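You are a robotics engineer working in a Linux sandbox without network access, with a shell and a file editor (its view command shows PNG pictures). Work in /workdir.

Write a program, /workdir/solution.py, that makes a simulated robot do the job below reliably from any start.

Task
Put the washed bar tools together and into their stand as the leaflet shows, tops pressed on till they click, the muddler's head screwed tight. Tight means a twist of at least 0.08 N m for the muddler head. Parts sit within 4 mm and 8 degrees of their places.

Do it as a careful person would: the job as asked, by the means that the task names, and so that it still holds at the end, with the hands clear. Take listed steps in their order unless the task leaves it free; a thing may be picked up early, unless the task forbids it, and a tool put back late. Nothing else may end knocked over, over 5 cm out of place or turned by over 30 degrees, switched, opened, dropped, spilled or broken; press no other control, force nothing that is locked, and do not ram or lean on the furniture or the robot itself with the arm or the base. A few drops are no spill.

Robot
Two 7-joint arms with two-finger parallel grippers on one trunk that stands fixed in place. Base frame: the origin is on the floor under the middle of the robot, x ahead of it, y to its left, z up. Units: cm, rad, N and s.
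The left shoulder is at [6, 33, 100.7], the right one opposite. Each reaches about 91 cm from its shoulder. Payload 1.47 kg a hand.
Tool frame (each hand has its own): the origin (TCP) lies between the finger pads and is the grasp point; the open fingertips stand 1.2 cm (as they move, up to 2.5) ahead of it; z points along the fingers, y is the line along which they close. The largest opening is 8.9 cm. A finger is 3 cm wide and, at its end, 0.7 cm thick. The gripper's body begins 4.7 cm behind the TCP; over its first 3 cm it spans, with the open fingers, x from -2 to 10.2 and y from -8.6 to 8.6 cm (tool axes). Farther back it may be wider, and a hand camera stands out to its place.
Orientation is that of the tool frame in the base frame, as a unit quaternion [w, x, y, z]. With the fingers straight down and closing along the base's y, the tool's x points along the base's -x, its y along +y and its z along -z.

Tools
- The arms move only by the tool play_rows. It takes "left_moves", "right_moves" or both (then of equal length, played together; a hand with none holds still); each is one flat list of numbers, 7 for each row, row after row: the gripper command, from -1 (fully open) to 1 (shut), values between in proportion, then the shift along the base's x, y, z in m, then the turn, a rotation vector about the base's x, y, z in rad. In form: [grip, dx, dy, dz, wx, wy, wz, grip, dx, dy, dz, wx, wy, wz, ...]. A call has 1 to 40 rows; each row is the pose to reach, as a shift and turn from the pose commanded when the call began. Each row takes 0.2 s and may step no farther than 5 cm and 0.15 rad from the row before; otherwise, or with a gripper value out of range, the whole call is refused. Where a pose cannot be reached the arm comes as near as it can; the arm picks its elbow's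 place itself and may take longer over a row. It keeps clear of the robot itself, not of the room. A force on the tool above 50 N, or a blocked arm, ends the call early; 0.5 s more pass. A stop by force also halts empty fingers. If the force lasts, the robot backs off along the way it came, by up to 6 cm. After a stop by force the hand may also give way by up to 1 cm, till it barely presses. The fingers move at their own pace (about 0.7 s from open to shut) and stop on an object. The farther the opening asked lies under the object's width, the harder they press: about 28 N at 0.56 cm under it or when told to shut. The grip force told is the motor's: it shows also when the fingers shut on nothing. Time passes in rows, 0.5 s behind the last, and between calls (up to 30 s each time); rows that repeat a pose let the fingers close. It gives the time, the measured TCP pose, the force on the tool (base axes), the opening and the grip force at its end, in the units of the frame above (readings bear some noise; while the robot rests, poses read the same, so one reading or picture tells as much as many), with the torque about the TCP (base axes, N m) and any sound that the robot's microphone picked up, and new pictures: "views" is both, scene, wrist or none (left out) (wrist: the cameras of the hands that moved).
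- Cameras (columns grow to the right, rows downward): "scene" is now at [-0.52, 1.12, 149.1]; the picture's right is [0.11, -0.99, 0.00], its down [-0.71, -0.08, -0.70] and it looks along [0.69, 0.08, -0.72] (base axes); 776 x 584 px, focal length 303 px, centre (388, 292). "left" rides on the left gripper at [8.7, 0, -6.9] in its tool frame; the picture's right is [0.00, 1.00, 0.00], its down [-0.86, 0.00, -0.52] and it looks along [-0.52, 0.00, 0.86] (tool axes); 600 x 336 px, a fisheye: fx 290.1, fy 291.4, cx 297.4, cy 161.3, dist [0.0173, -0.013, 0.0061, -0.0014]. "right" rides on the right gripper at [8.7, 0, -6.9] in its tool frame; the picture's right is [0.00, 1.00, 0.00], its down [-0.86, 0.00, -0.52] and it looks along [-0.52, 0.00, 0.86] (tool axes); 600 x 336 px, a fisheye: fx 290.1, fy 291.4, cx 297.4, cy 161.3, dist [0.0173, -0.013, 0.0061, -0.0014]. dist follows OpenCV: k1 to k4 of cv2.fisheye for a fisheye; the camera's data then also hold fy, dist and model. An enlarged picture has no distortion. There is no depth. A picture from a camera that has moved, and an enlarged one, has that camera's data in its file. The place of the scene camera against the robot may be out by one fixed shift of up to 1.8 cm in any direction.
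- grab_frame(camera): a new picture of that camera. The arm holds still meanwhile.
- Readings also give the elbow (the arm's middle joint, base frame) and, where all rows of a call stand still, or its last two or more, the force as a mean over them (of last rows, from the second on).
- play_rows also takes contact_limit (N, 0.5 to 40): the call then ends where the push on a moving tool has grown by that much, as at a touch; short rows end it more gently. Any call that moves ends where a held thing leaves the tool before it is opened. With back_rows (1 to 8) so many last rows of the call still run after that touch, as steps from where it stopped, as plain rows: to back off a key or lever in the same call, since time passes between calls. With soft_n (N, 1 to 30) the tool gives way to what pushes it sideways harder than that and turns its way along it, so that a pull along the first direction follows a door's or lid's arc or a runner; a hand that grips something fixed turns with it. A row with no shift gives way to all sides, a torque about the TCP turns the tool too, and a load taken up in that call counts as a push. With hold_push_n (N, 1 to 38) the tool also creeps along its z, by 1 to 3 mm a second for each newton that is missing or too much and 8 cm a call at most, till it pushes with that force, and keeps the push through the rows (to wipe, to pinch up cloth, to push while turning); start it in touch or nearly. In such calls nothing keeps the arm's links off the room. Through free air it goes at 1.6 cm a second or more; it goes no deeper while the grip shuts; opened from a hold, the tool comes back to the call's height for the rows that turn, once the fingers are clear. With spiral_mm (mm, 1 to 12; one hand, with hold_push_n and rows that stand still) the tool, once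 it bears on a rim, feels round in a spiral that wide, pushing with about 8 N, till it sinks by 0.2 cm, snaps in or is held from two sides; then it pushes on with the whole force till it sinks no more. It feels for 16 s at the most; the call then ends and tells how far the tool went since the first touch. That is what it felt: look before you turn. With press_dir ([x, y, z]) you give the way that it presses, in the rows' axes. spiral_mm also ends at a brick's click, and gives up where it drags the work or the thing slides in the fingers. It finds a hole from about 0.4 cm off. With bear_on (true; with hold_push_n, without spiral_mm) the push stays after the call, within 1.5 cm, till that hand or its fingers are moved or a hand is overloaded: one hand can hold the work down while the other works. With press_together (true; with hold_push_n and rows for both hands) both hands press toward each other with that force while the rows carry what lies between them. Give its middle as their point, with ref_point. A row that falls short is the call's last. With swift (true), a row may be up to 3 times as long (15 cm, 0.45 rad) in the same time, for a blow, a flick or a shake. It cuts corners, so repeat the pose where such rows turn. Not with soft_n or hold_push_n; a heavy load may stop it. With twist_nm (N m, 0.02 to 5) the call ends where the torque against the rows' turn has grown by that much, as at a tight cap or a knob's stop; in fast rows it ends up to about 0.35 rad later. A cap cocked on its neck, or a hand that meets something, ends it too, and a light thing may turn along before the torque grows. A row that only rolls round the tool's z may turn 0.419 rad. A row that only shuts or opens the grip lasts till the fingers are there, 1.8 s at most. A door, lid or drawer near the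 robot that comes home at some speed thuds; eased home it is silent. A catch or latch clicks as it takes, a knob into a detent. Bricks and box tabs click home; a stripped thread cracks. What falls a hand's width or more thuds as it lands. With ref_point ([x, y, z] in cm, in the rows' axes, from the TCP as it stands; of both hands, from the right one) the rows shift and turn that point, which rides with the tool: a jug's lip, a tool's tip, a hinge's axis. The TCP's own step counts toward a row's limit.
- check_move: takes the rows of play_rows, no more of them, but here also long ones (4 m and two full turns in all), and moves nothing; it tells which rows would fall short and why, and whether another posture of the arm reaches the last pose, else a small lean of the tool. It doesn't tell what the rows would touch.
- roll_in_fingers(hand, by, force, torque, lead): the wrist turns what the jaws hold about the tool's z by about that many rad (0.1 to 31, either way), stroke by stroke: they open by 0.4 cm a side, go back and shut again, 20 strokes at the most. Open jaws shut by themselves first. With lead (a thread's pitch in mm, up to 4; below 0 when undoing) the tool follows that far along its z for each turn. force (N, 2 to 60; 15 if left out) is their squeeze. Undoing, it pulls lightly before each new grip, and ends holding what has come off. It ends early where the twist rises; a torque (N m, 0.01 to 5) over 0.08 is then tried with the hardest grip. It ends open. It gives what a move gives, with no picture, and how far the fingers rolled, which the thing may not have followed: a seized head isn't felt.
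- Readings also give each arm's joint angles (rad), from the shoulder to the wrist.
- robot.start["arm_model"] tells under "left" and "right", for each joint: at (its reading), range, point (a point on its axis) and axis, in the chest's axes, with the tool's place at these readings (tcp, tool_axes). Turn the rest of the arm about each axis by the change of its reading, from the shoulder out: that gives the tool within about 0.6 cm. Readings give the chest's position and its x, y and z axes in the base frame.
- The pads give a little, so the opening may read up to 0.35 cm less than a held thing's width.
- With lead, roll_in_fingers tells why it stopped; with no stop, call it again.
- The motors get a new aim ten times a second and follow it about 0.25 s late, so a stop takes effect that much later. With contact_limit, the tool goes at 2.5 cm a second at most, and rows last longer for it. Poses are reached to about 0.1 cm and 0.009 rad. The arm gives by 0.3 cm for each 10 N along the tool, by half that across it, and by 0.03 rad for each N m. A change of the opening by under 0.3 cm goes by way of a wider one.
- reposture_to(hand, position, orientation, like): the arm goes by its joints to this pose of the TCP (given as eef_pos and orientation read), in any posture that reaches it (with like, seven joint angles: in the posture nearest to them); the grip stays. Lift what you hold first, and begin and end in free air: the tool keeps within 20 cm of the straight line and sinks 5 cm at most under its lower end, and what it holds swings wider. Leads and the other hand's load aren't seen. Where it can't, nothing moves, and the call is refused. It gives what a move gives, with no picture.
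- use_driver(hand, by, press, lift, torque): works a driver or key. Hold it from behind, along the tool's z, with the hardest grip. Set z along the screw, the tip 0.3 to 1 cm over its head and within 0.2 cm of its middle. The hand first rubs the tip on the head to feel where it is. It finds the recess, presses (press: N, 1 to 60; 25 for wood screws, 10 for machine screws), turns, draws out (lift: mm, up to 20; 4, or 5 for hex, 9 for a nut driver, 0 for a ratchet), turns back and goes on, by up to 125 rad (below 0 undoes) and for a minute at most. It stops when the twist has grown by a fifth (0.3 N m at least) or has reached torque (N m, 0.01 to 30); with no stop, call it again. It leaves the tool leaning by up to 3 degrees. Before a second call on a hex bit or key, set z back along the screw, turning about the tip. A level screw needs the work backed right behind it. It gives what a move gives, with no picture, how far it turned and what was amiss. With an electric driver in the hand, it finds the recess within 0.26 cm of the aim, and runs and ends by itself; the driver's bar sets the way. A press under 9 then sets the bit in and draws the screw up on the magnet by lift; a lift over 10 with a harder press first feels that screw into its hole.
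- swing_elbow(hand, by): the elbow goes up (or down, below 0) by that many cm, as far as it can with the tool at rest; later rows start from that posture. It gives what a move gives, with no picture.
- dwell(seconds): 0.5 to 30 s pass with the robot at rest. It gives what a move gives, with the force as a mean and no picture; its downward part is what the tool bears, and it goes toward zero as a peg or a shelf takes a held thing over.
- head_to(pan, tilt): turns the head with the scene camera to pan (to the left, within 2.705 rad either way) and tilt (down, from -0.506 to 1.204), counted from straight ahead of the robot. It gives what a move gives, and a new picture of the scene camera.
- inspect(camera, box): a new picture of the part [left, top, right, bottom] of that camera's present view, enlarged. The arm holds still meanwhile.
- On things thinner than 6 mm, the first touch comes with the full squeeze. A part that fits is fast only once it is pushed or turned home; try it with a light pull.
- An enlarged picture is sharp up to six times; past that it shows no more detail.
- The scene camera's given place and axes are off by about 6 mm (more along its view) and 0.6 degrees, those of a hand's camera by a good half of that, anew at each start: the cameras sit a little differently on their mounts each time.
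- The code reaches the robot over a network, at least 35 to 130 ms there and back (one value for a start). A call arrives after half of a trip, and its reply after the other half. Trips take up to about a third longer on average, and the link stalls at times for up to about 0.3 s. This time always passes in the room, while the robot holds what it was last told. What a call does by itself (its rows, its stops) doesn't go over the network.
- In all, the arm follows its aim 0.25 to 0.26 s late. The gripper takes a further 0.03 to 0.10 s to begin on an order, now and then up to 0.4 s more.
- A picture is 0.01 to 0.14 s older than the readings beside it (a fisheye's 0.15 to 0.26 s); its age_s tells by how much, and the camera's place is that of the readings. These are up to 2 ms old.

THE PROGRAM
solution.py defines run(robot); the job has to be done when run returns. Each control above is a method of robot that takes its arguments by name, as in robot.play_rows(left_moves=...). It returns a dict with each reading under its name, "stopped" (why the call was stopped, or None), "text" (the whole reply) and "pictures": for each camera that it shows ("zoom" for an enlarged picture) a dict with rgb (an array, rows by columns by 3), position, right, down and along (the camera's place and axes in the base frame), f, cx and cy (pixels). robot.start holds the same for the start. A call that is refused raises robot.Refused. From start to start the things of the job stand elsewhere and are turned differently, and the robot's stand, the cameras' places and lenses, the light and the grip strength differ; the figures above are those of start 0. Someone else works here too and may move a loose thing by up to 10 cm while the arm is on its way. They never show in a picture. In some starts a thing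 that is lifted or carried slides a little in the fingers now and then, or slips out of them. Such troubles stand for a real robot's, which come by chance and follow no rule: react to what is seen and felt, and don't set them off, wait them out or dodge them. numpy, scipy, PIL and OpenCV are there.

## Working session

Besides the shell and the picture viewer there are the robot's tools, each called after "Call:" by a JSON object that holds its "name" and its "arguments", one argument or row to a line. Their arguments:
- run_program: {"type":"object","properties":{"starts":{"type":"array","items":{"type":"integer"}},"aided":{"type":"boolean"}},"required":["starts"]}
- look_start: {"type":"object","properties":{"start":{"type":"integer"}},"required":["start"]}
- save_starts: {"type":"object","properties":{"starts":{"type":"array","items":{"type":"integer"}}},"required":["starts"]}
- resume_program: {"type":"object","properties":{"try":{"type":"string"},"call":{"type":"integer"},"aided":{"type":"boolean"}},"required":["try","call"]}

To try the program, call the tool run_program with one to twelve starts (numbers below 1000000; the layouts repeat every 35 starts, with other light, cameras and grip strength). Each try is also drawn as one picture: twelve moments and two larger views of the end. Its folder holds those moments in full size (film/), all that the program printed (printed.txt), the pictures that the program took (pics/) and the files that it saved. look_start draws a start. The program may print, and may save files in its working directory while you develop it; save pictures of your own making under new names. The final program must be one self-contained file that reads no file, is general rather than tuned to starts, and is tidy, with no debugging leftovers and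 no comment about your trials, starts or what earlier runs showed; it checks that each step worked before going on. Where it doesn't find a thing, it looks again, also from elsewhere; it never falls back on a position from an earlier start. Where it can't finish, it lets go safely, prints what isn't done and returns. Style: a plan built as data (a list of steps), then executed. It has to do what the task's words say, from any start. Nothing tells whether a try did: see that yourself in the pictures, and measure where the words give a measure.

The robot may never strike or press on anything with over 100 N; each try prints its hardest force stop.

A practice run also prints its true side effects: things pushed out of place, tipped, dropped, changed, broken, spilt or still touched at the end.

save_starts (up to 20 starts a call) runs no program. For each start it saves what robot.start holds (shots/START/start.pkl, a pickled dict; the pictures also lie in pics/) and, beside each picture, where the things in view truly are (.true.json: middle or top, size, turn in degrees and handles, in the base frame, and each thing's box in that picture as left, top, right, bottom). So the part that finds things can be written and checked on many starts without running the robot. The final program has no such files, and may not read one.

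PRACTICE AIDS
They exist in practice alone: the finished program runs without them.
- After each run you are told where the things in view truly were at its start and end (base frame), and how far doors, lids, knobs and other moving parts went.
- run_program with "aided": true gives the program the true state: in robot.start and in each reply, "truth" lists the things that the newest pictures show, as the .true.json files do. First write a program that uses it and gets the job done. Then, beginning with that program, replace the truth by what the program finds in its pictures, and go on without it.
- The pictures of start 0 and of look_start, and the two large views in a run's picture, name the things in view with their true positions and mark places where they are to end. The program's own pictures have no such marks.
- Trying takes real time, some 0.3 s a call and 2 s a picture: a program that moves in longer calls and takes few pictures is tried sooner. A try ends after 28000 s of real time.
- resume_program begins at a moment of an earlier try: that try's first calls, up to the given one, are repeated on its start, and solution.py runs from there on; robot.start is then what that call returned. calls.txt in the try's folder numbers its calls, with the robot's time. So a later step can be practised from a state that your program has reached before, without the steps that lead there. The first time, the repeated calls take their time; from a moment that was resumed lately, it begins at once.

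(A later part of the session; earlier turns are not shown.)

```bash
cd /workdir/dev; cat src/p5_world.py
```

```text
# --------------------------------------------------------------------------
# Keeping track of where things are
# --------------------------------------------------------------------------

LOOSE = ('body', 'top', 'cap', 'bottle', 'handle', 'head', 'reamer', 'large thimble', 'small thimble')
RACKED = ('stirrer 1', 'stirrer 2', 'julep', 'pourer', 'pick 1', 'pick 2', 'pick 3', 'pick 4')
# Other things that may stand near, with the corners of the part of the counter to search, from the stand.
LEFT, BACK, RIGHT = ((-22, 20), (20, 55)), ((10, -30), (36, 35)), ((-22, -68), (22, -38))
BYSTANDERS = {'red syrup': LEFT, 'green syrup': LEFT, 'carafe': BACK, 'kettle': BACK, 'cup 1': RIGHT, 'cup 2': RIGHT}
# Parts that go on other parts: the host, the height of the part's foot on it, and how deep the two overlap.
MOUNTS = {'top': ('body', 8.9, 0.9), 'cap': ('top', 3.7, 1.45), 'pourer': ('bottle', 8.3, 1.3),
          'head': ('handle', 12.9, 0.9)}
WORK_AREA = (np.array([-22.0, -44.0]), np.array([22.0, 44.0]))
SLENDER = ('pick', 'stirrer', 'julep')
SURE, GOOD, LIKELY, DOUBTFUL = 0.72, 0.65, 0.5, 0.33


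class Goal(namedtuple('Goal', 'base point depth axes', defaults=[None])):
    """Where a part's foot is to rest: a point of its base, that deep under the rim; with no base, in the open."""

    @property
    def pose(self):
        if not self.base:
            return Pose(self.point, self.axes)
        return Pose(self.base.pose.apply(self.point), about_z(self.base.pose.yaw))

    @property
    def host(self):
        return self.base if self.base and isinstance(self.base.shape, Turned) else None


class Eyes:
    """The three cameras."""

    def __init__(self, link, hands):
        self.link, self.hands = link, {hand.name: hand for hand in hands}
        self.cameras = {'scene': Camera('scene', 1.5), **{name: Camera(name, 0.4) for name in self.hands}}
        self.plain = {name: self._view(name, picture) for name, picture in link.readings['pictures'].items()}
        self.on_tool = {name: hand.pose.inverse() @ self.plain[name].stated for name, hand in self.hands.items()}

    def _view(self, name, picture):
        limbs = [(hand.pose, gripper(hand.gap), 0.03 if hand.name == name else 0.3) for hand in self.hands.values()]
        limbs += [(Pose(), hand.arm.limbs(hand.joints), 1.0) for hand in self.hands.values() if hand.name != name]
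        return View(picture, self.cameras[name], limbs)

    def turn_head(self, pan, tilt):
        self.plain['scene'] = self._view('scene', self.link.call('head_to', pan=pan, tilt=tilt)['pictures']['scene'])
        return self.plain['scene']

    def steady(self):
        self.link.call('dwell', seconds=0.5)

    def whole(self, name):
        return self._view(name, self.link.call('grab_frame', camera=name)['pictures'][name])

    def part(self, name, frame):
        reply = self.link.call('inspect', camera=name, box=[int(x) for x in frame])
        return self._view(name, reply['pictures']['zoom'])

    def frame(self, name, points):
        """The part of a camera's present view that takes in the points."""
        plain = self.plain[name]
        place = self.hands[name].pose @ self.on_tool[name] if name in self.hands else plain.stated
        uv = np.clip(plain.project(points, place @ plain.camera.mount), 0, plain.size)
        size = np.clip(np.ptp(uv, axis=0) + 10, 120, plain.size)
        corner = np.clip((uv.min(0) + uv.max(0) - size) / 2, 0, plain.size - size)
        return (*corner, *(corner + size))

    def zoom(self, name, points):
        return self.part(name, self.frame(name, points))

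    def aim_at(self, hand, point, heading, pitch, height):
        """The tool pose at this height from which the hand's camera sees the point above the fingers."""
        camera = Pose(R=attitude(heading, pitch)) @ self.on_tool[hand.name]
        ray = camera.R @ [0, -0.15, 1]
        return Pose(point + ray * (height + camera.p[2] - point[2]) / ray[2] - camera.p, attitude(heading, pitch))


def corners(low, high):
    return np.array(list(itertools.product(*zip(low, high))), float)


def around(point, reach):
    return point + corners([-reach] * 3, [reach] * 3)


def lattice(low, high, step):
    """The middles of level square tiles that cover a rectangle."""
    counts = np.maximum(1, np.ceil((high - low) / step))
    xs, ys = ((a + b) / 2 + step * (np.arange(n) - (n - 1) / 2) for a, b, n in zip(low, high, counts))
    return [np.array([x, y]) for x in xs for y in ys]


class World:
    """All things, and how they are found and followed in the pictures."""

    def __init__(self, hands):
        self.hands = hands
        self.things = {name: Thing(name) for name in ('stand', 'rack', *LOOSE, *RACKED, *BYSTANDERS)}
        self.stand, self.rack = self['stand'], self['rack']

    def __getitem__(self, name):
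        return self.things[name]

    def known(self, *but):
        return [thing for thing in self.things.values() if thing.pose and thing not in but]

    def missing(self):
        """The things of the job that are not found, and any other that was seen before and has gone."""
        return [thing for thing in self.things.values()
                if not thing.pose and (thing.name not in BYSTANDERS or thing.last_pose)]

    def area(self, margin=0.0):
        return self.stand.pose.p[:2] + WORK_AREA[0] - margin, self.stand.pose.p[:2] + WORK_AREA[1] + margin

    def goal(self, thing):
        """Where a part is to end."""
        if thing.name in MOUNTS:
            host, height, depth = MOUNTS[thing.name]
            return Goal(self[host], height * UP, depth)
        return Goal(self.stand, self.stand.shape.seat(thing.name, HOLE_DEPTH), HOLE_DEPTH)

    def rack_seat(self, thing):
        depth = MOUNTS[thing.name][2] if thing.name in MOUNTS else HOLE_DEPTH
        return Goal(self.rack, self.rack.shape.seat(thing.name, depth), depth)

    def homes(self, thing):
        """The seats in which a part may be found."""
        goals = [self.goal(thing)] if thing.name in LOOSE + RACKED else []
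        goals += [self.rack_seat(thing)] if thing.name in RACKED else []
        return [goal for goal in goals if goal.base.pose]

    def in_place(self, thing):
        goal = self.goal(thing)
        if not (thing.pose and goal.base.pose) or (goal.host and not self.in_place(goal.host)):
            return False
        off = thing.pose.apply(goal.depth * UP) - goal.pose.apply(goal.depth * UP)
        return (norm(level(off)) < (0.35 if goal.host else 0.5) and -0.7 < off[2] < 0.35 and thing.pose.tilt < 7
                and (not thing.shape.blade or abs(wrapped(thing.pose.yaw - goal.pose.yaw, 180)) < 6))

    def sunk(self, thing):
        """How far a thing must rise to come out of whatever it stands in."""
        cloud = thing.cloud()
        foot = cloud[cloud[:, 2].argmin()]
        rims = [other.cloud()[:, 2].max() for other in self.known(thing) if (
            other.shape.solid.distance(other.pose.local(foot[None]))[0] < 0 if isinstance(other.shape, Block)
            else other.pose.p[2] < foot[2] - 1 and norm(level(thing.middle - other.middle)) < other.shape.radius)]
        return max(0, max(rims, default=0) - foot[2])

    def refit(self, thing, views, pose=None, reaches=(0.35, 0.2, 0.1, 0.06)):
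        """Fit a thing that rests at about this pose, with the freedom that its support leaves it."""
        pose, others, slender = pose or thing.pose, self.known(thing), thing.kind in SLENDER
        if isinstance(thing.shape, Block):
            doubt = (1, 1, 0, 0, 0, 0.1)
        elif pose.tilt > 12:
            doubt = (1, 1, 0, 0, 0, 0.2)
        elif pose.p[2] < COUNTER + 0.3:
            doubt = (1, 1, 0, 0, 0, 0)
        elif slender:
            doubt = (0.1, 0.1, 0, 0.05, 0.05, 0.3 if thing.shape.blade else 0)
        else:
            doubt = (0.15, 0.15, 0, 0.01, 0.01, 0)
        best = fit(thing.shape, pose, views, doubt, reaches, others)
        if slender and pose.tilt < 12 and best.score < SURE:
            starts = leanings(thing.shape, pose, views[0], others)
            best = best_of([best, *(fit(thing.shape, start, views, doubt, reaches[-2:], others) for start in starts)])
        return best

    def move_block(self, block, pose):
        """Note a block's new pose; what stands in it goes along."""
        held, change = [hand.load for hand in self.hands], pose @ block.pose.inverse()
        riders = [thing for thing in self.known(block, *held) if not thing.on_counter()
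                  and block.shape.solid.distance(block.pose.local(thing.pose.at_height(COUNTER + 1).p[None]))[0] < 0]
        for thing in (block, *riders):
            thing.pose = change @ thing.pose

    def follow_block(self, block, view):
        """Refit a block in a close view."""
        others, shifts = self.known(block), square(0.6, 0.05)
        scores = scan(view, block.shape, block.anchor, shifts, others, spacing=6) - 0.6 * norm(shifts) ** 2
        found = fit(block.shape, block.anchor + shifts[scores.argmax()], [view], (0.2, 0.2, 0, 0, 0, 0), (0.1, 0.06),
                    others)
        self.move_block(block, found.pose if found.score > LIKELY else block.anchor)

    def track_block(self, block, views):
        """Follow a block in the head's views, even if it has been moved far."""
        self.move_block(block, block.anchor)
        found = self.refit(block, views)
        pose = found.pose if found.score > LIKELY else self.find_block(block, views, *self.area())
        if pose and norm(pose.apply(block.shape.skin) - block.cloud()).max() > 0.3:
            block.anchor, block.faint = pose, False
            self.move_block(block, pose)

    def refit_load(self, hand, views):
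        """Find how the load sits in the fingers, where it may have slid or swung since it was taken."""
        thing, tool = hand.load, hand.pose
        pose = tool @ hand.first_hold @ Pose(hand.first_hold.local(hand.hold.p)[2] * UP)
        across = unit(np.cross(tool.R[:, 1], pose.axis))
        frame = Pose(hand.pinch(pose), np.column_stack([across, np.cross(pose.axis, across), pose.axis]))

        def attempt(slide, swing, play=0.5):
            start = frame @ Pose(slide * UP, about_y(swing)) @ frame.inverse() @ pose
            doubt = (0.5, 0.1, play, 0.03, 0.2 if thing.kind in SLENDER else 0.4 * play + 0.01,
                     0.4 if thing.shape.blade else 0)
            found = fit(thing.shape, start, views, doubt, (0.3, 0.15, 0.08, 0.05), self.known(thing), frame)
            return self.by_its_foot(thing, found.pose, frame, views) if thing.shape.blade else found

        unmoved, best = attempt(0, 0, play=0.01), attempt(0, 0)
        if unmoved.score < SURE:
            best = best_of(attempt(*start) for start in itertools.product((0.4, 0, -0.4, -0.8, -1.2, -1.7), fan(5, 1)))
        if best.score < LIKELY:
            swung = itertools.product((0, -0.6, -1.2), fan(6, 4)[3:])
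            slid = itertools.product((-2.3, -3, -3.7), fan(8, 1))
            best = best_of([best, *(attempt(*start) for start in (*swung, *slid))])
        if best.score < unmoved.score + 0.04:
            best = unmoved
        if best.score > DOUBTFUL:
            hand.hold, thing.pose = tool.inverse() @ best.pose, best.pose

    def by_its_foot(self, thing, pose, pinch, views):
        """A load's fit with its foot, if in view, counting for half, as a blade near the lens outweighs all else."""
        foot, others, shifts, head = Stretch(thing.shape, 0, 1), self.known(thing), square(0.6, 0.04), views[-1]
        scores = scan(head, foot, pose, shifts, others, blur=0.6, spacing=1) - 0.3 * norm(shifts) ** 2
        lever = pose.p - pinch.p
        start = pose.turned(turn(np.cross(lever, shifts[scores.argmax()]) / (lever @ lever)), pinch.p)
        swung = fit(foot, start, [head], (0, 0, 0, 0.1, 0.1, 0), (0.12, 0.08), others, pinch).pose

        def rated(option):
            in_view = min(1, sum(len(view.outline(foot, option, others)[0]) for view in views) / 20)
            likenesses = [likeness(shape, option, views, others) for shape in (thing.shape, foot)]
            return Fit(option, np.average(likenesses, weights=(1, in_view)))

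        return best_of(map(rated, (pose, swung)))

    def shows(self, thing, view):
        """Whether enough of a thing is in view to tell if it is there."""
        others = self.known(thing)
        blocks = [other for other in others if isinstance(other.shape, Block)]
        edges = thing.pose.apply(thing.shape.edges(thing.pose.local(view.pose.p), 0.4)[0])
        above_holes = np.all([block.shape.solid.distance(block.pose.local(edges)) > 0 for block in blocks], 0)
        seen = view.clear(edges[above_holes], others)
        return len(seen) and seen.mean() > 0.55 and len(view.outline(thing.shape, thing.pose, others)[0]) > 25

    def check(self, things, views):
        """Follow those of the things that should show in the views; returns the ones that are not there."""
        gone = []
        for thing in things:
            telling = [view for view in views if not thing.faint and self.shows(thing, view)]
            if telling and max(likeness(thing.shape, thing.pose, [v], self.known(thing)) for v in telling) < DOUBTFUL:
                best = best_of(self.refit(thing, [view]) for view in telling)
                if best.score < DOUBTFUL:
                    gone.append(thing)
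                elif best.score > LIKELY and thing.on_counter():
                    thing.pose = best.pose
        return gone

    def on_counter(self):
        held = [hand.load for hand in self.hands]
        return [thing for thing in self.known(*held) if thing.on_counter()]

    def collides(self, thing, pose):
        """Whether a thing cannot be at this pose for another that is there."""
        cloud, middle = pose.apply(thing.shape.skin), pose.apply(thing.shape.centre)
        others = [other for other in self.known(thing) if not any(
            MOUNTS.get(a.name, [None])[0] == b.name for a, b in ((thing, other), (other, thing)))]
        return any(norm(middle - other.middle) < 1.5 or 'thimble' not in other.name
                   and (other.shape.depth(other.pose.local(cloud)) > 0.3).mean() > 0.03 for other in others)

    def assign(self, guesses, views):
        """Give things their places, surest first, and near ones before far ones. guesses is a list of (thing, pose)."""
        fits = []
        for thing, pose in guesses:
            pose, score = self.refit(thing, views, pose, (0.4, 0.2, 0.1))
            moved = norm(pose.p - thing.last_pose.p) if thing.last_pose else np.nan
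            fits.append((score - 0.2 * (moved > 20), moved < 0.6, thing, pose))
        for score, stayed, thing, pose in sorted(fits, key=lambda f: -f[0]):
            enough = DOUBTFUL if stayed or (thing.name in BYSTANDERS and not thing.last_pose) else LIKELY
            if not thing.pose and score > enough and not self.collides(thing, pose):
                thing.pose, thing.faint = pose, stayed

    def search_area(self, thing):
        """The corners of the part of the counter where a missing thing may be."""
        low, high = self.area()
        if not thing.last_pose:
            return low, high
        near = thing.last_pose.p[:2] - 14, thing.last_pose.p[:2] + 14
        return near if thing.name in BYSTANDERS else (np.minimum(low, near[0]), np.maximum(high, near[1]))

    def standing_guesses(self, thing, views, low, high):
        """Where within a rectangle a thing may stand on the counter, as judged from each view."""
        guesses = []
        for view in views:
            close = view.camera.name != 'scene'
            tile = 4 if close else max(7, 2 * thing.shape.radius)
            poses = [Pose([*xy, COUNTER]) for xy in lattice(low, high, tile)
                     if not close or norm(xy - view.pose.p[:2]) < 15]
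            guesses += proposals(thing.shape, poses, tile / 2, [view], self.known(), 1 if close else 2)
        if thing.last_pose:
            guesses += proposals(thing.shape, [Pose(thing.last_pose.at_height(COUNTER).p)], 2, views, self.known(), 1)
        return [(thing, pose) for pose in guesses]

    def find_block(self, block, views, low, high):
        """The pose of a block within a rectangle, or None."""
        poses = [Pose([*xy, COUNTER + block.shape.height], about_z(yaw))
                 for xy in lattice(low, high, 10) for yaw in fan(3, 5)]
        best = best_of(self.refit(block, views, pose, (0.8, 0.4, 0.2))
                       for pose in proposals(block.shape, poses, 5, views, self.known(block), 20))
        return best.pose if best.score > 0.45 else None

    def suspect_points(self, thing, views):
        """Where a fallen part may lie, and within what distance: by what is new in the head's views, or as it was."""
        shape, last, found = thing.shape, thing.last_pose.p, []
        for view in views:
            view.mark_unexplained(self.known(), solid=True)
            for pose in tumbled_poses(shape, [view], view, 3):
                middle, eye = pose.apply(shape.centre), view.pose.p
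                point = eye + (middle - eye) * (COUNTER + 2.5 - eye[2]) / (middle[2] - eye[2])
                support = sketch_support(view, shape, middle[None], pose.axis[None], 0.12)[0]
                found.append((support / (1 + (norm(level(point - last)) / 35) ** 2), point))
        points = []
        for _, point in sorted(found, key=lambda f: -f[0])[:4]:
            if all(norm(point - other) > 4 for other in points):
                points.append(point)
        host = self.goal(thing).host
        if host and host.pose and norm(level(host.middle - last)) < 6:
            points.insert(0, host.pose.apply(host.shape.length * UP))
        return [(point, 3.5) for point in points] + [(level(last) + (COUNTER + 2.5) * UP, 11)]

    def fit_fallen(self, thing, head, close, point):
        """The best fit near a point of a part that may lie at any tilt."""
        shape, others = thing.shape, self.known(thing)
        head = max(head, key=lambda view: -norm(view.project(point) - view.centre))
        for view in close:
            view.mark_unexplained(others)
        views = [head, *close]
        starts = [pose for lead in views[:2] for pose in tumbled_poses(shape, views, lead, 4, point[2] - 2.5)]
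        starts = [spun(pose, spin) for pose in distinct(starts, 6) for spin in range(0, 180 if shape.blade else 1, 45)]
        starts += [thing.last_pose, *(goal.pose for goal in self.homes(thing))]
        starts += [pose for _, pose in self.standing_guesses(thing, views[:2], point[:2] - 10, point[:2] + 10)]

        def attempt(pose):
            found = fit(shape, pose, views, (1, 1, 1, 0.2, 0.2, 0.3 if shape.blade else 0), (0.3, 0.15, 0.08), others,
                        pose @ Pose(shape.centre))
            seen = [view.novelty(shape, found.pose, others) for view in close]
            marks = sum(view.shows_mark(shape, found.pose.apply([shape.centre]), found.pose.axis)[0] for view in views)
            possible = (found.pose.apply(shape.skin)[:, 2].min() > COUNTER - 0.5 and sum(len(s) > 25 for s in seen) > 1
                        and np.concatenate(seen).mean() > 0.6 and marks > 1 and not self.collides(thing, found.pose))
            return found if possible else Fit(pose, -1)

        best = best_of(attempt(pose) for pose in starts if norm(level(pose.p - point)) < 16)
        if best.score <= DOUBTFUL:
            return best
        twin = best_of(attempt(end_for_end(shape, best.pose) + 0.7 * slide * best.pose.axis) for slide in fan(1, 2))
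        options = []
        for pose in [found.pose for found in (best, twin) if found.score > DOUBTFUL]:
            stayed = norm(pose.apply(shape.centre) - thing.last_pose.apply(shape.centre)) < 2
            for start in (pose, *laid_flat(shape, pose)):
                found = self.refit(thing, views, self.at_rest(thing, start), (0.15, 0.08))
                weight = 1 + 0.15 * (start is not pose) + 0.1 * stayed * (pose.axis @ thing.last_pose.axis)
                options.append((weight * evidence(shape, found.pose, views, others), found))
        pose, score = max(options, key=lambda option: option[0])[1]
        moved = norm(pose.apply(shape.centre) - thing.last_pose.apply(shape.centre)) > 0.6
        thing.tumbled |= score > DOUBTFUL and (askew(pose) or thing.astray and moved)
        return Fit(end_for_end(shape, pose) if self.reversed(thing, pose, close) else pose, score)

    def reversed(self, thing, pose, views):
        """Whether a hollow part is really the other way round; the views are asked only once it has tumbled."""
        if not (thing.shape.hollow and thing.tumbled):
            return thing.shape.hollow and pose.tilt > 165
        as_is, turned = (evidence(thing.shape.hollow, p, views, self.known(thing))
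                         for p in (pose, end_for_end(thing.shape, pose)))
        return turned > as_is + 6

    def at_rest(self, thing, pose):
        """The pose, moved onto the seat or surface that it all but rests on."""
        shape, middle = thing.shape, pose.apply(thing.shape.centre)
        for home in self.homes(thing):
            if pose.tilt < 8 and norm(home.pose.p - pose.p) < 0.5:
                return Pose(home.pose.p, about_z(pose.yaw))
        if thing.name in LOOSE and abs(pose.axis[2]) > 0.99:
            pose = pose_along(shape, middle, np.sign(pose.axis[2]) * UP)
        floors = [COUNTER, *(block.pose.p[2] - z for block in (self.stand, self.rack) for z in (0, HOLE_DEPTH))]
        gaps = np.array(floors) - pose.apply(shape.skin)[:, 2].min()
        gap = gaps[np.abs(gaps).argmin()] if abs(gaps[0]) > 0.45 else gaps[0]
        return pose + gap * UP if abs(gap) < 0.5 else pose
```

```bash
cd /workdir/dev; cat dry.py; cat build.sh; cat hook.py; ls /workdir /workdir/tries 2>/dev/null | head -60
```

```text
# geometric dry runs of the whole plan on made-up layouts: dry.py FIRST LAST [v]
from rp import *
LAY=pickle.load(open('layouts.pkl','rb')); REC=Rec('020_start50'); V=len(sys.argv)>3
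def W_(w): return '%s p%.0f h%.0f r%.1f' % (w.hand.name, 180 - w.tool.tilt, bearing(w.tool.axis), w.room)
def layout(seed):
    rng=np.random.default_rng(seed); ds=list(LAY.values()); d=ds[rng.integers(len(ds))]
    rel=lambda d,n: np.array(d[n][:2])-d['stand'][:2]
    s=np.array([56.2+5*(seed%4),-8.2+5*(seed//4%5)])+rng.normal(0,.05,2)
    j=Job(REC); j.link.readings=dict(REC.at(445).link.readings); w=j.world
    for h in j.hands: h.aim=parked(h)
    w.stand.pose=Pose([*s,84]); w.rack.pose=Pose([*(s+rel(d,'rack')+rng.normal(0,.5,2)),83.8],about_z(d['rack'][3]+rng.normal(0,1)))
    for n in BYSTANDERS: w[n].pose=Pose([*(s+rel(d,n)),80])
    for n in RACKED: w[n].pose=w.rack_seat(w[n]).pose
    for n in LOOSE:
        for _ in range(999):
            m=n if rng.random()<.75 else LOOSE[rng.integers(9)]
            p=Pose([*(s+rel(ds[rng.integers(len(ds))],m)+rng.normal(0,1.2,2)),80]); sp=Space(w,w[n]); c=p.apply(w[n].shape.skin)
            if p.p[0]>s[0]-18.5 and min(norm(level(t.pose.p-p.p))-t.shape.radius-w[n].shape.radius for t in w.known(w.stand,w.rack))>2.5 and all(b.shape.solid.distance(b.pose.local(c*[1,1,0]+82*UP)).min()>2 for b in sp.blocks): break
        w[n].pose=p
    return j,rng
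def sethand(j,h,pose,q,gap):
    x,y,z,w=Rotation.from_matrix(pose.R).as_quat(); h.aim=pose
    j.link.readings.update({h.name+'_eef_pos':pose.p,h.name+'_orientation':[w,x,y,z],h.name+'_joint angles':q,h.name+'_finger_gap':gap})
notes=[]
def reach(j,way,thing):
    h=way.hand; path,_=j.planner.approach(way,j.other_arm(h))
    if not path: raise Blocked(f'there is no clear way to the {thing.name}')
    sethand(j,h,way.tool,way.posture,way.opening)
def convey(j,thing,tr,clicks=False):
    h=tr.pick.hand
    if min(tr.pick.room,tr.place.room)<.65: notes.append('tight %s %s %s'%(thing.name,W_(tr.pick),W_(tr.place)))
    if V: print('  ',thing.name,thing.pose.p.round(1),W_(tr.pick),W_(tr.place),tr.goal.pose.p.round(1))
    with j.trying(tr.pick): reach(j,tr.pick,thing)
    up=tr.pick.tool+(j.world.sunk(thing)+LIFT)*UP; sethand(j,h,up,h.arm.solve(up,tr.pick.posture),round(tr.grip.width+.05,2))
    h.load,h.hold=thing,tr.grip.tool.inverse()@nudge(j.rng.normal(0,1,6)*[.05,.05,.05,.01,.01,.01])
    with j.trying(tr.place): way,path=j.planner.delivery(h,tr.goal,bearing(tr.place.tool.axis))
    if not path: notes.append('swing '+thing.name)
    if not tr.goal.base: notes.append('aside %s %d,%d'%(thing.name,*(tr.goal.pose.p-j.world.stand.pose.p)[:2]))
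    thing.pose=tr.goal.pose@nudge(j.rng.normal(0,1,6)*[.04,.04,0,*[.03 if thing.kind=='pick' else .008]*2,0])
    if clicks: j.fastened.add(thing)
def screw(j,head):
    if not j.world.in_place(head): return j.put(head)
    handle=j.world['handle']; ways=j.make_room(functools.partial(j.planner.screwing,head,handle),head,handle)
    if not ways: raise Stuck('the two hands find no room at the muddler')
    if min(w.room for w in ways)<.7 or ways[1].arc<70: notes.append('tight screw %s %d'%([W_(w) for w in ways],ways[1].arc))
    if V: print('   screw',[W_(w) for w in ways],ways[1].arc)
    for w,t in zip(ways,(handle,head)):
        with j.trying(w): reach(j,w,t)
    j.fastened.add(head)
def home(j,*a):
    j.link.readings=dict(REC.at(445).link.readings)
    for h in j.hands: h.aim=parked(h); h.load=None
Job.convey=convey; Job.tidy_up=Job.park=home; Lookout.keep_track=Lookout.look_over=lambda s:None; Job.begin=lambda s:None
for L in (PLAN,BACK_ROWS): L[:]=[Step(screw,s.part) if s.action is Job.screw else s for s in L]
if __name__=='__main__':
    import lib,builtins
    for seed in range(int(sys.argv[1]),int(sys.argv[2])):
        t=time.time(); j,rng=layout(seed); j.rng=rng; notes.clear()
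        lib.print=lambda *a: notes.append('!'+str(a[0])); J=lib.Job
        class Fake:
            put=J.put
            def __new__(c,r): return j
        lib.Job=Fake; run(None); lib.Job=J
        print(seed,j.world.stand.pose.p[:2].round(),'%.0fs'%(time.time()-t),'; '.join(notes),flush=True)
#!/bin/bash
# build.sh [final | extra files...]
cd /workdir/dev
if [ "$1" = final ]; then cat src/p*.py > ../solution.py; else cat src/p*.py hook.py "$@" > ../solution.py; fi
d=bak/$(date +%d_%H%M%S); mkdir -p $d; cp -r src hook.py $d/
python3 -m py_compile ../solution.py && wc -l ../solution.py; rm -rf ../__pycache__


# ---- development hook: logging only ----
import pickle as _pk, time as _tm, traceback as _tb, builtins as _bi
_S = dict(job=None, log=[], t0=_tm.time(), out=open('trace.txt', 'w'))
def _say(*a):
    job = _S['job']
    _bi.print('#%d t%.0f' % (len(_S['log']), job.link.readings.get('t', 0) if job else 0), *a, file=_S['out'], flush=True)
def print(*a):
    import sys
    e = sys.exc_info()[1]
    if e is not None and not isinstance(e, Trouble): _say('BUG', _tb.format_exc()); _bi.print('BUG')
    _say('PRINT', *a); _bi.print('#%d' % len(_S['log']), *a)
def _P(p): return None if p is None else (p.p.copy(), p.R.copy())
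def _f(p): return 'None' if p is None else '[%.2f %.2f %.2f] tilt %.1f yaw %.0f' % (*p.p, p.tilt, p.yaw)
def _snap():
    j = _S['job']
    return dict(things={n: _P(t.pose) for n, t in j.world.things.items()}, mounts={n: _P(c.mount) for n, c in j.eyes.cameras.items()},
                hands={h.name: (h.load and h.load.name, _P(h.hold), _P(h.aim)) for h in j.hands}, fast=[t.name for t in j.fastened])
_call = Link.call
def _call2(self, name, **k):
    snap = _snap()
    try: r = _call(self, name, **k)
    except Trouble as e:
        _say('REFUSED', name, e); raise
    rec = {a: b for a, b in r.items() if a != 'pictures'}
    rec['pictures'] = {c: {a: b for a, b in p.items() if a != 'rgb'} for c, p in (r.get('pictures') or {}).items()}
    _S['log'].append(dict(name=name, args=k, reply=rec, snap=snap))
    heard = [l for l in r['text'].splitlines() if l.startswith('heard')]
    if heard or r.get('stopped') or 'hold_push_n' in k or 'twist_nm' in k:
        h = 'left' if 'left_moves' in k or k.get('hand') == 'left' else 'right'
        _say('  ', name, h, {a: b for a, b in k.items() if 'moves' not in a and a != 'press_dir'}, heard, (r.get('stopped') or '')[:90], r.get(h + '_eef_pos'), 'F', r.get(h + '_wrist_force'), 'T', r.get(h + '_torque'), 'g', r.get(h + '_finger_gap'))
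    return r
Link.call = _call2
def _wrap(cls, name, show):
    old = getattr(cls, name)
    def new(*a, **k):
        t = _tm.time(); r = old(*a, **k)
        try:
            s = show(r, *a, **k)
            if s: _say(name, s, '(%.0fs)' % (_tm.time() - t))
        except Exception: _say(_tb.format_exc())
        return r
    setattr(cls, name, new)
def _truth(thing, n=2):
    if not thing.pose: return ''
    T = [t for e in _S['log'][-n:][::-1] for t in e['reply'].get('truth') or []]
    T = [t for t in T if thing.kind.split()[-1] in t['name']]
    t = min(T, key=lambda t: norm(np.array(t['centre']) - thing.middle), default=None)
    return '' if not t else 'TRUE d%s yaw %s %s' % (np.round(thing.middle - t['centre'], 2), t['yaw'] + 90, {a: b for a, b in t.items() if 'tilt' in a or 'lean' in a})
def _way(w): return '%s p%.0f h%.0f r%.1f o%.1f' % (w.hand.name, 180 - w.tool.tilt, bearing(w.tool.axis), w.room, w.opening)
_fit = fit
def fit(*a, **k):
    r = _fit(*a, **k); _S['best'] = max(_S.get('best', -1), r.score); _S['n'] = _S.get('n', 0) + 1; _S['last'] = r.score; return r
_rl = World.refit_load
def _rl2(self, hand, views):
    old = hand.pose @ hand.hold; _S['best'] = -1; _S['n'] = 0
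    try: _rl(self, hand, views)
    finally:
        new = hand.pose @ hand.hold
        _say('in hand', hand.load.name, _f(new), 'moved', np.round(new.p - old.p, 2), 'score %.2f n%d' % (_S['best'], _S['n']), _truth(hand.load))
World.refit_load = _rl2
_wrap(Planner, 'transfer', lambda r, s, thing, *a: thing.name + ' ' + (_way(r.pick) + ' -> ' + _way(r.place) if r else 'NONE'))
_wrap(Planner, 'rescue', lambda r, s, thing, *a: thing.name + ' ' + _f(thing.pose) + ' ' + (_way(r.pick) + ' -> ' + _way(r.place) + ' m%.1f w%.2f ' % (r.grip.merit, r.grip.width) + (r.goal.base.name if r.goal.base else _f(r.goal.pose)) if r else 'NONE'))
_wrap(World, 'fit_fallen', lambda r, s, thing, head, close, point: '%s at %s views %d: %s score %.2f' % (thing.name, np.round(point, 1), len(close), _f(r.pose), r.score))
_wrap(Lookout, 'hunt', lambda r, s, thing, head: '%s %s %s' % (thing.name, _f(thing.pose), _truth(thing, 8)))
_wrap(Hand, 'carry', lambda r, *a: '' if r else 'BUMP')
_wrap(Planner, 'screwing', lambda r, *a: ' | '.join(_way(w) + ' arc %d' % w.arc for w in r) if r else 'NONE')
_rf = World.refit
def _rf2(*a, **k):
    r = _rf(*a, **k); _S['last'] = r.score; return r
World.refit = _rf2
_wrap(Lookout, 'confirm', lambda r, s, hand, thing: '%s %s score %.2f %s stand %s' % (thing.name, _f(thing.pose), _S['last'], _truth(thing), np.round(s.world.stand.pose.p[:2], 2)))
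_id = Lookout.identify
def _id2(s, views):
    m = s.world.missing(); t = _tm.time(); _id(s, views)
    if m: _say('identify', [(x.name, _f(x.pose), x.faint) for x in m] if len(m) < 6 else [x.name for x in s.world.missing()], '(%.0fs)' % (_tm.time() - t))
Lookout.identify = _id2
_wrap(Job, 'twist', lambda r, s, *a: '%.3f screwed %d' % (r, s.screwed))
_wrap(Lookout, 'look_over', lambda r, s: 'missing %s' % [t.name for t in s.world.missing()])
_wrap(Lookout, 'survey', lambda r, s: '\n' + '\n'.join('      %s %s' % (n, _f(t.pose)) for n, t in s.world.things.items()))
_wrap(Job, 'lower', lambda r, s, hand, goal: '%s %s short %.2f off %s' % (hand.load.name, r, s.short_of(hand, goal), np.round(((hand.pose @ hand.hold).p - goal.pose.p)[:2], 2)))
_wrap(Job, 'close_on', lambda r, s, hand, thing, width: '%s gap %.2f of %.2f F%s' % (thing.name, hand.gap, width, hand.reading('wrist_force')))
_init = Job.__init__
def _init2(self, robot):
    _init(self, robot); _S['job'] = self
Job.__init__ = _init2
_att = attempt
def attempt(job, step):
    _say('=====', step.action.__name__, step.part); r = _att(job, step); _dump(job.link.robot); return r
def _dump(robot):
    st = {a: b for a, b in robot.start.items() if a != 'pictures'}
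    st['pictures'] = {c: {a: b for a, b in p.items() if a != 'rgb'} for c, p in robot.start['pictures'].items()}
    _pk.dump(dict(start=st, log=_S['log'], end=_snap()), open('log.pkl', 'wb'))
_run = run
def run(robot):
    try: _run(robot)
    except Exception:
        _say(_tb.format_exc()); _bi.print(_tb.format_exc()[-400:])
    finally:
        import resource; _dump(robot); _say('real time %.0f s cpu %.0f s mem %.0f MB' % (_tm.time() - _S['t0'], _tm.process_time(), resource.getrusage(0).ru_maxrss / 1e3))
/workdir:
dev
pics
runs
shots
solution.py
start0
```

```bash
cd /workdir/runs; ls | tr '\n' ' '; echo; for d in 01[0-9]_* 02*; do n=$(grep -h "left the fingers" $d/printed.txt | sed 's/.*the \(.*\) left the fingers.*/\1/' | tr '\n' ','); [ -n "$n" ] && echo "$d: $n"; done
```

```text
002_start0 003_start0 004_start0 005_start0 006_start0 007_start0 008_start0 008_start1 008_start2 009_start0 009_start35 009_start70 010_start0 010_start105 010_start140 010_start70 011_start0 011_start1 011_start2 011_start3 011_start4 011_start5 011_start6 011_start7 011_start8 011_start9 012_start0 012_start3 012_start6 012_start7 012_start8 013_start0 013_start1 013_start13 013_start15 013_start2 013_start4 013_start5 013_start9 014_start10 014_start11 014_start12 014_start14 014_start16 014_start17 014_start3 014_start6 014_start7 014_start8 015_start10 015_start11 015_start12 015_start13 015_start14 015_start15 015_start16 015_start17 015_start18 015_start19 016_start0 016_start2 016_start3 016_start4 016_start5 016_start6 016_start7 016_start8 017_start10 017_start11 017_start12 017_start13 017_start14 017_start15 017_start16 017_start17 017_start18 017_start9 018_start2 018_start36 018_start38 018_start4 018_start40 018_start45 018_start47 018_start52 018_start54 018_start8 019_start1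 019_start10 019_start12 019_start17 019_start37 019_start39 019_start41 019_start42 019_start43 019_start47 020_start17 020_start39 020_start42 020_start44 020_start46 020_start48 020_start49 020_start50 020_start51 020_start53 021_start50 021_start71 021_start72 021_start73 021_start74 021_start75 021_start76 021_start78 021_start80 021_start86 022_start20 022_start21 022_start22 022_start23 022_start24 022_start25 022_start26 022_start27 022_start28 022_start29 023_start26 024_start30 024_start31 024_start32 024_start33 024_start34 024_start55 024_start56 024_start60 024_start61 024_start64 
013_start1: body,
015_start10: top,
015_start12: body,
015_start17: top,
016_start0: body,top,cap,
016_start2: body,
016_start3: body,top,
016_start4: body,
016_start5: top,cap,
016_start6: body,top,cap,
016_start7: body,top,
016_start8: body,top,
017_start10: reamer,bottle,pourer,
017_start11: stirrer 2,
017_start12: stirrer 2,julep,
017_start13: body,top,
017_start14: small thimble,pick 1,pick 2,
017_start15: handle,large thimble,
017_start16: reamer,bottle,pourer,pourer,
017_start17: body,top,
017_start18: handle,head,large thimble,
017_start9: small thimble,pick 1,pick 2,
018_start2: body,
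018_start36: body,top,
018_start38: top,cap,
018_start4: top,
018_start40: body,
018_start45: top,cap,
018_start47: body,
018_start52: top,
018_start54: body,top,
018_start8: top,cap,
019_start10: bottle,
019_start17: cap,
020_start17: top,reamer,
020_start50: small thimble,
021_start50: small thimble,
021_start72: bottle,
021_start78: bottle,
022_start29: pick 4,
024_start33: large thimble,small thimble,pick 1,
024_start60: reamer,small thimble,
```

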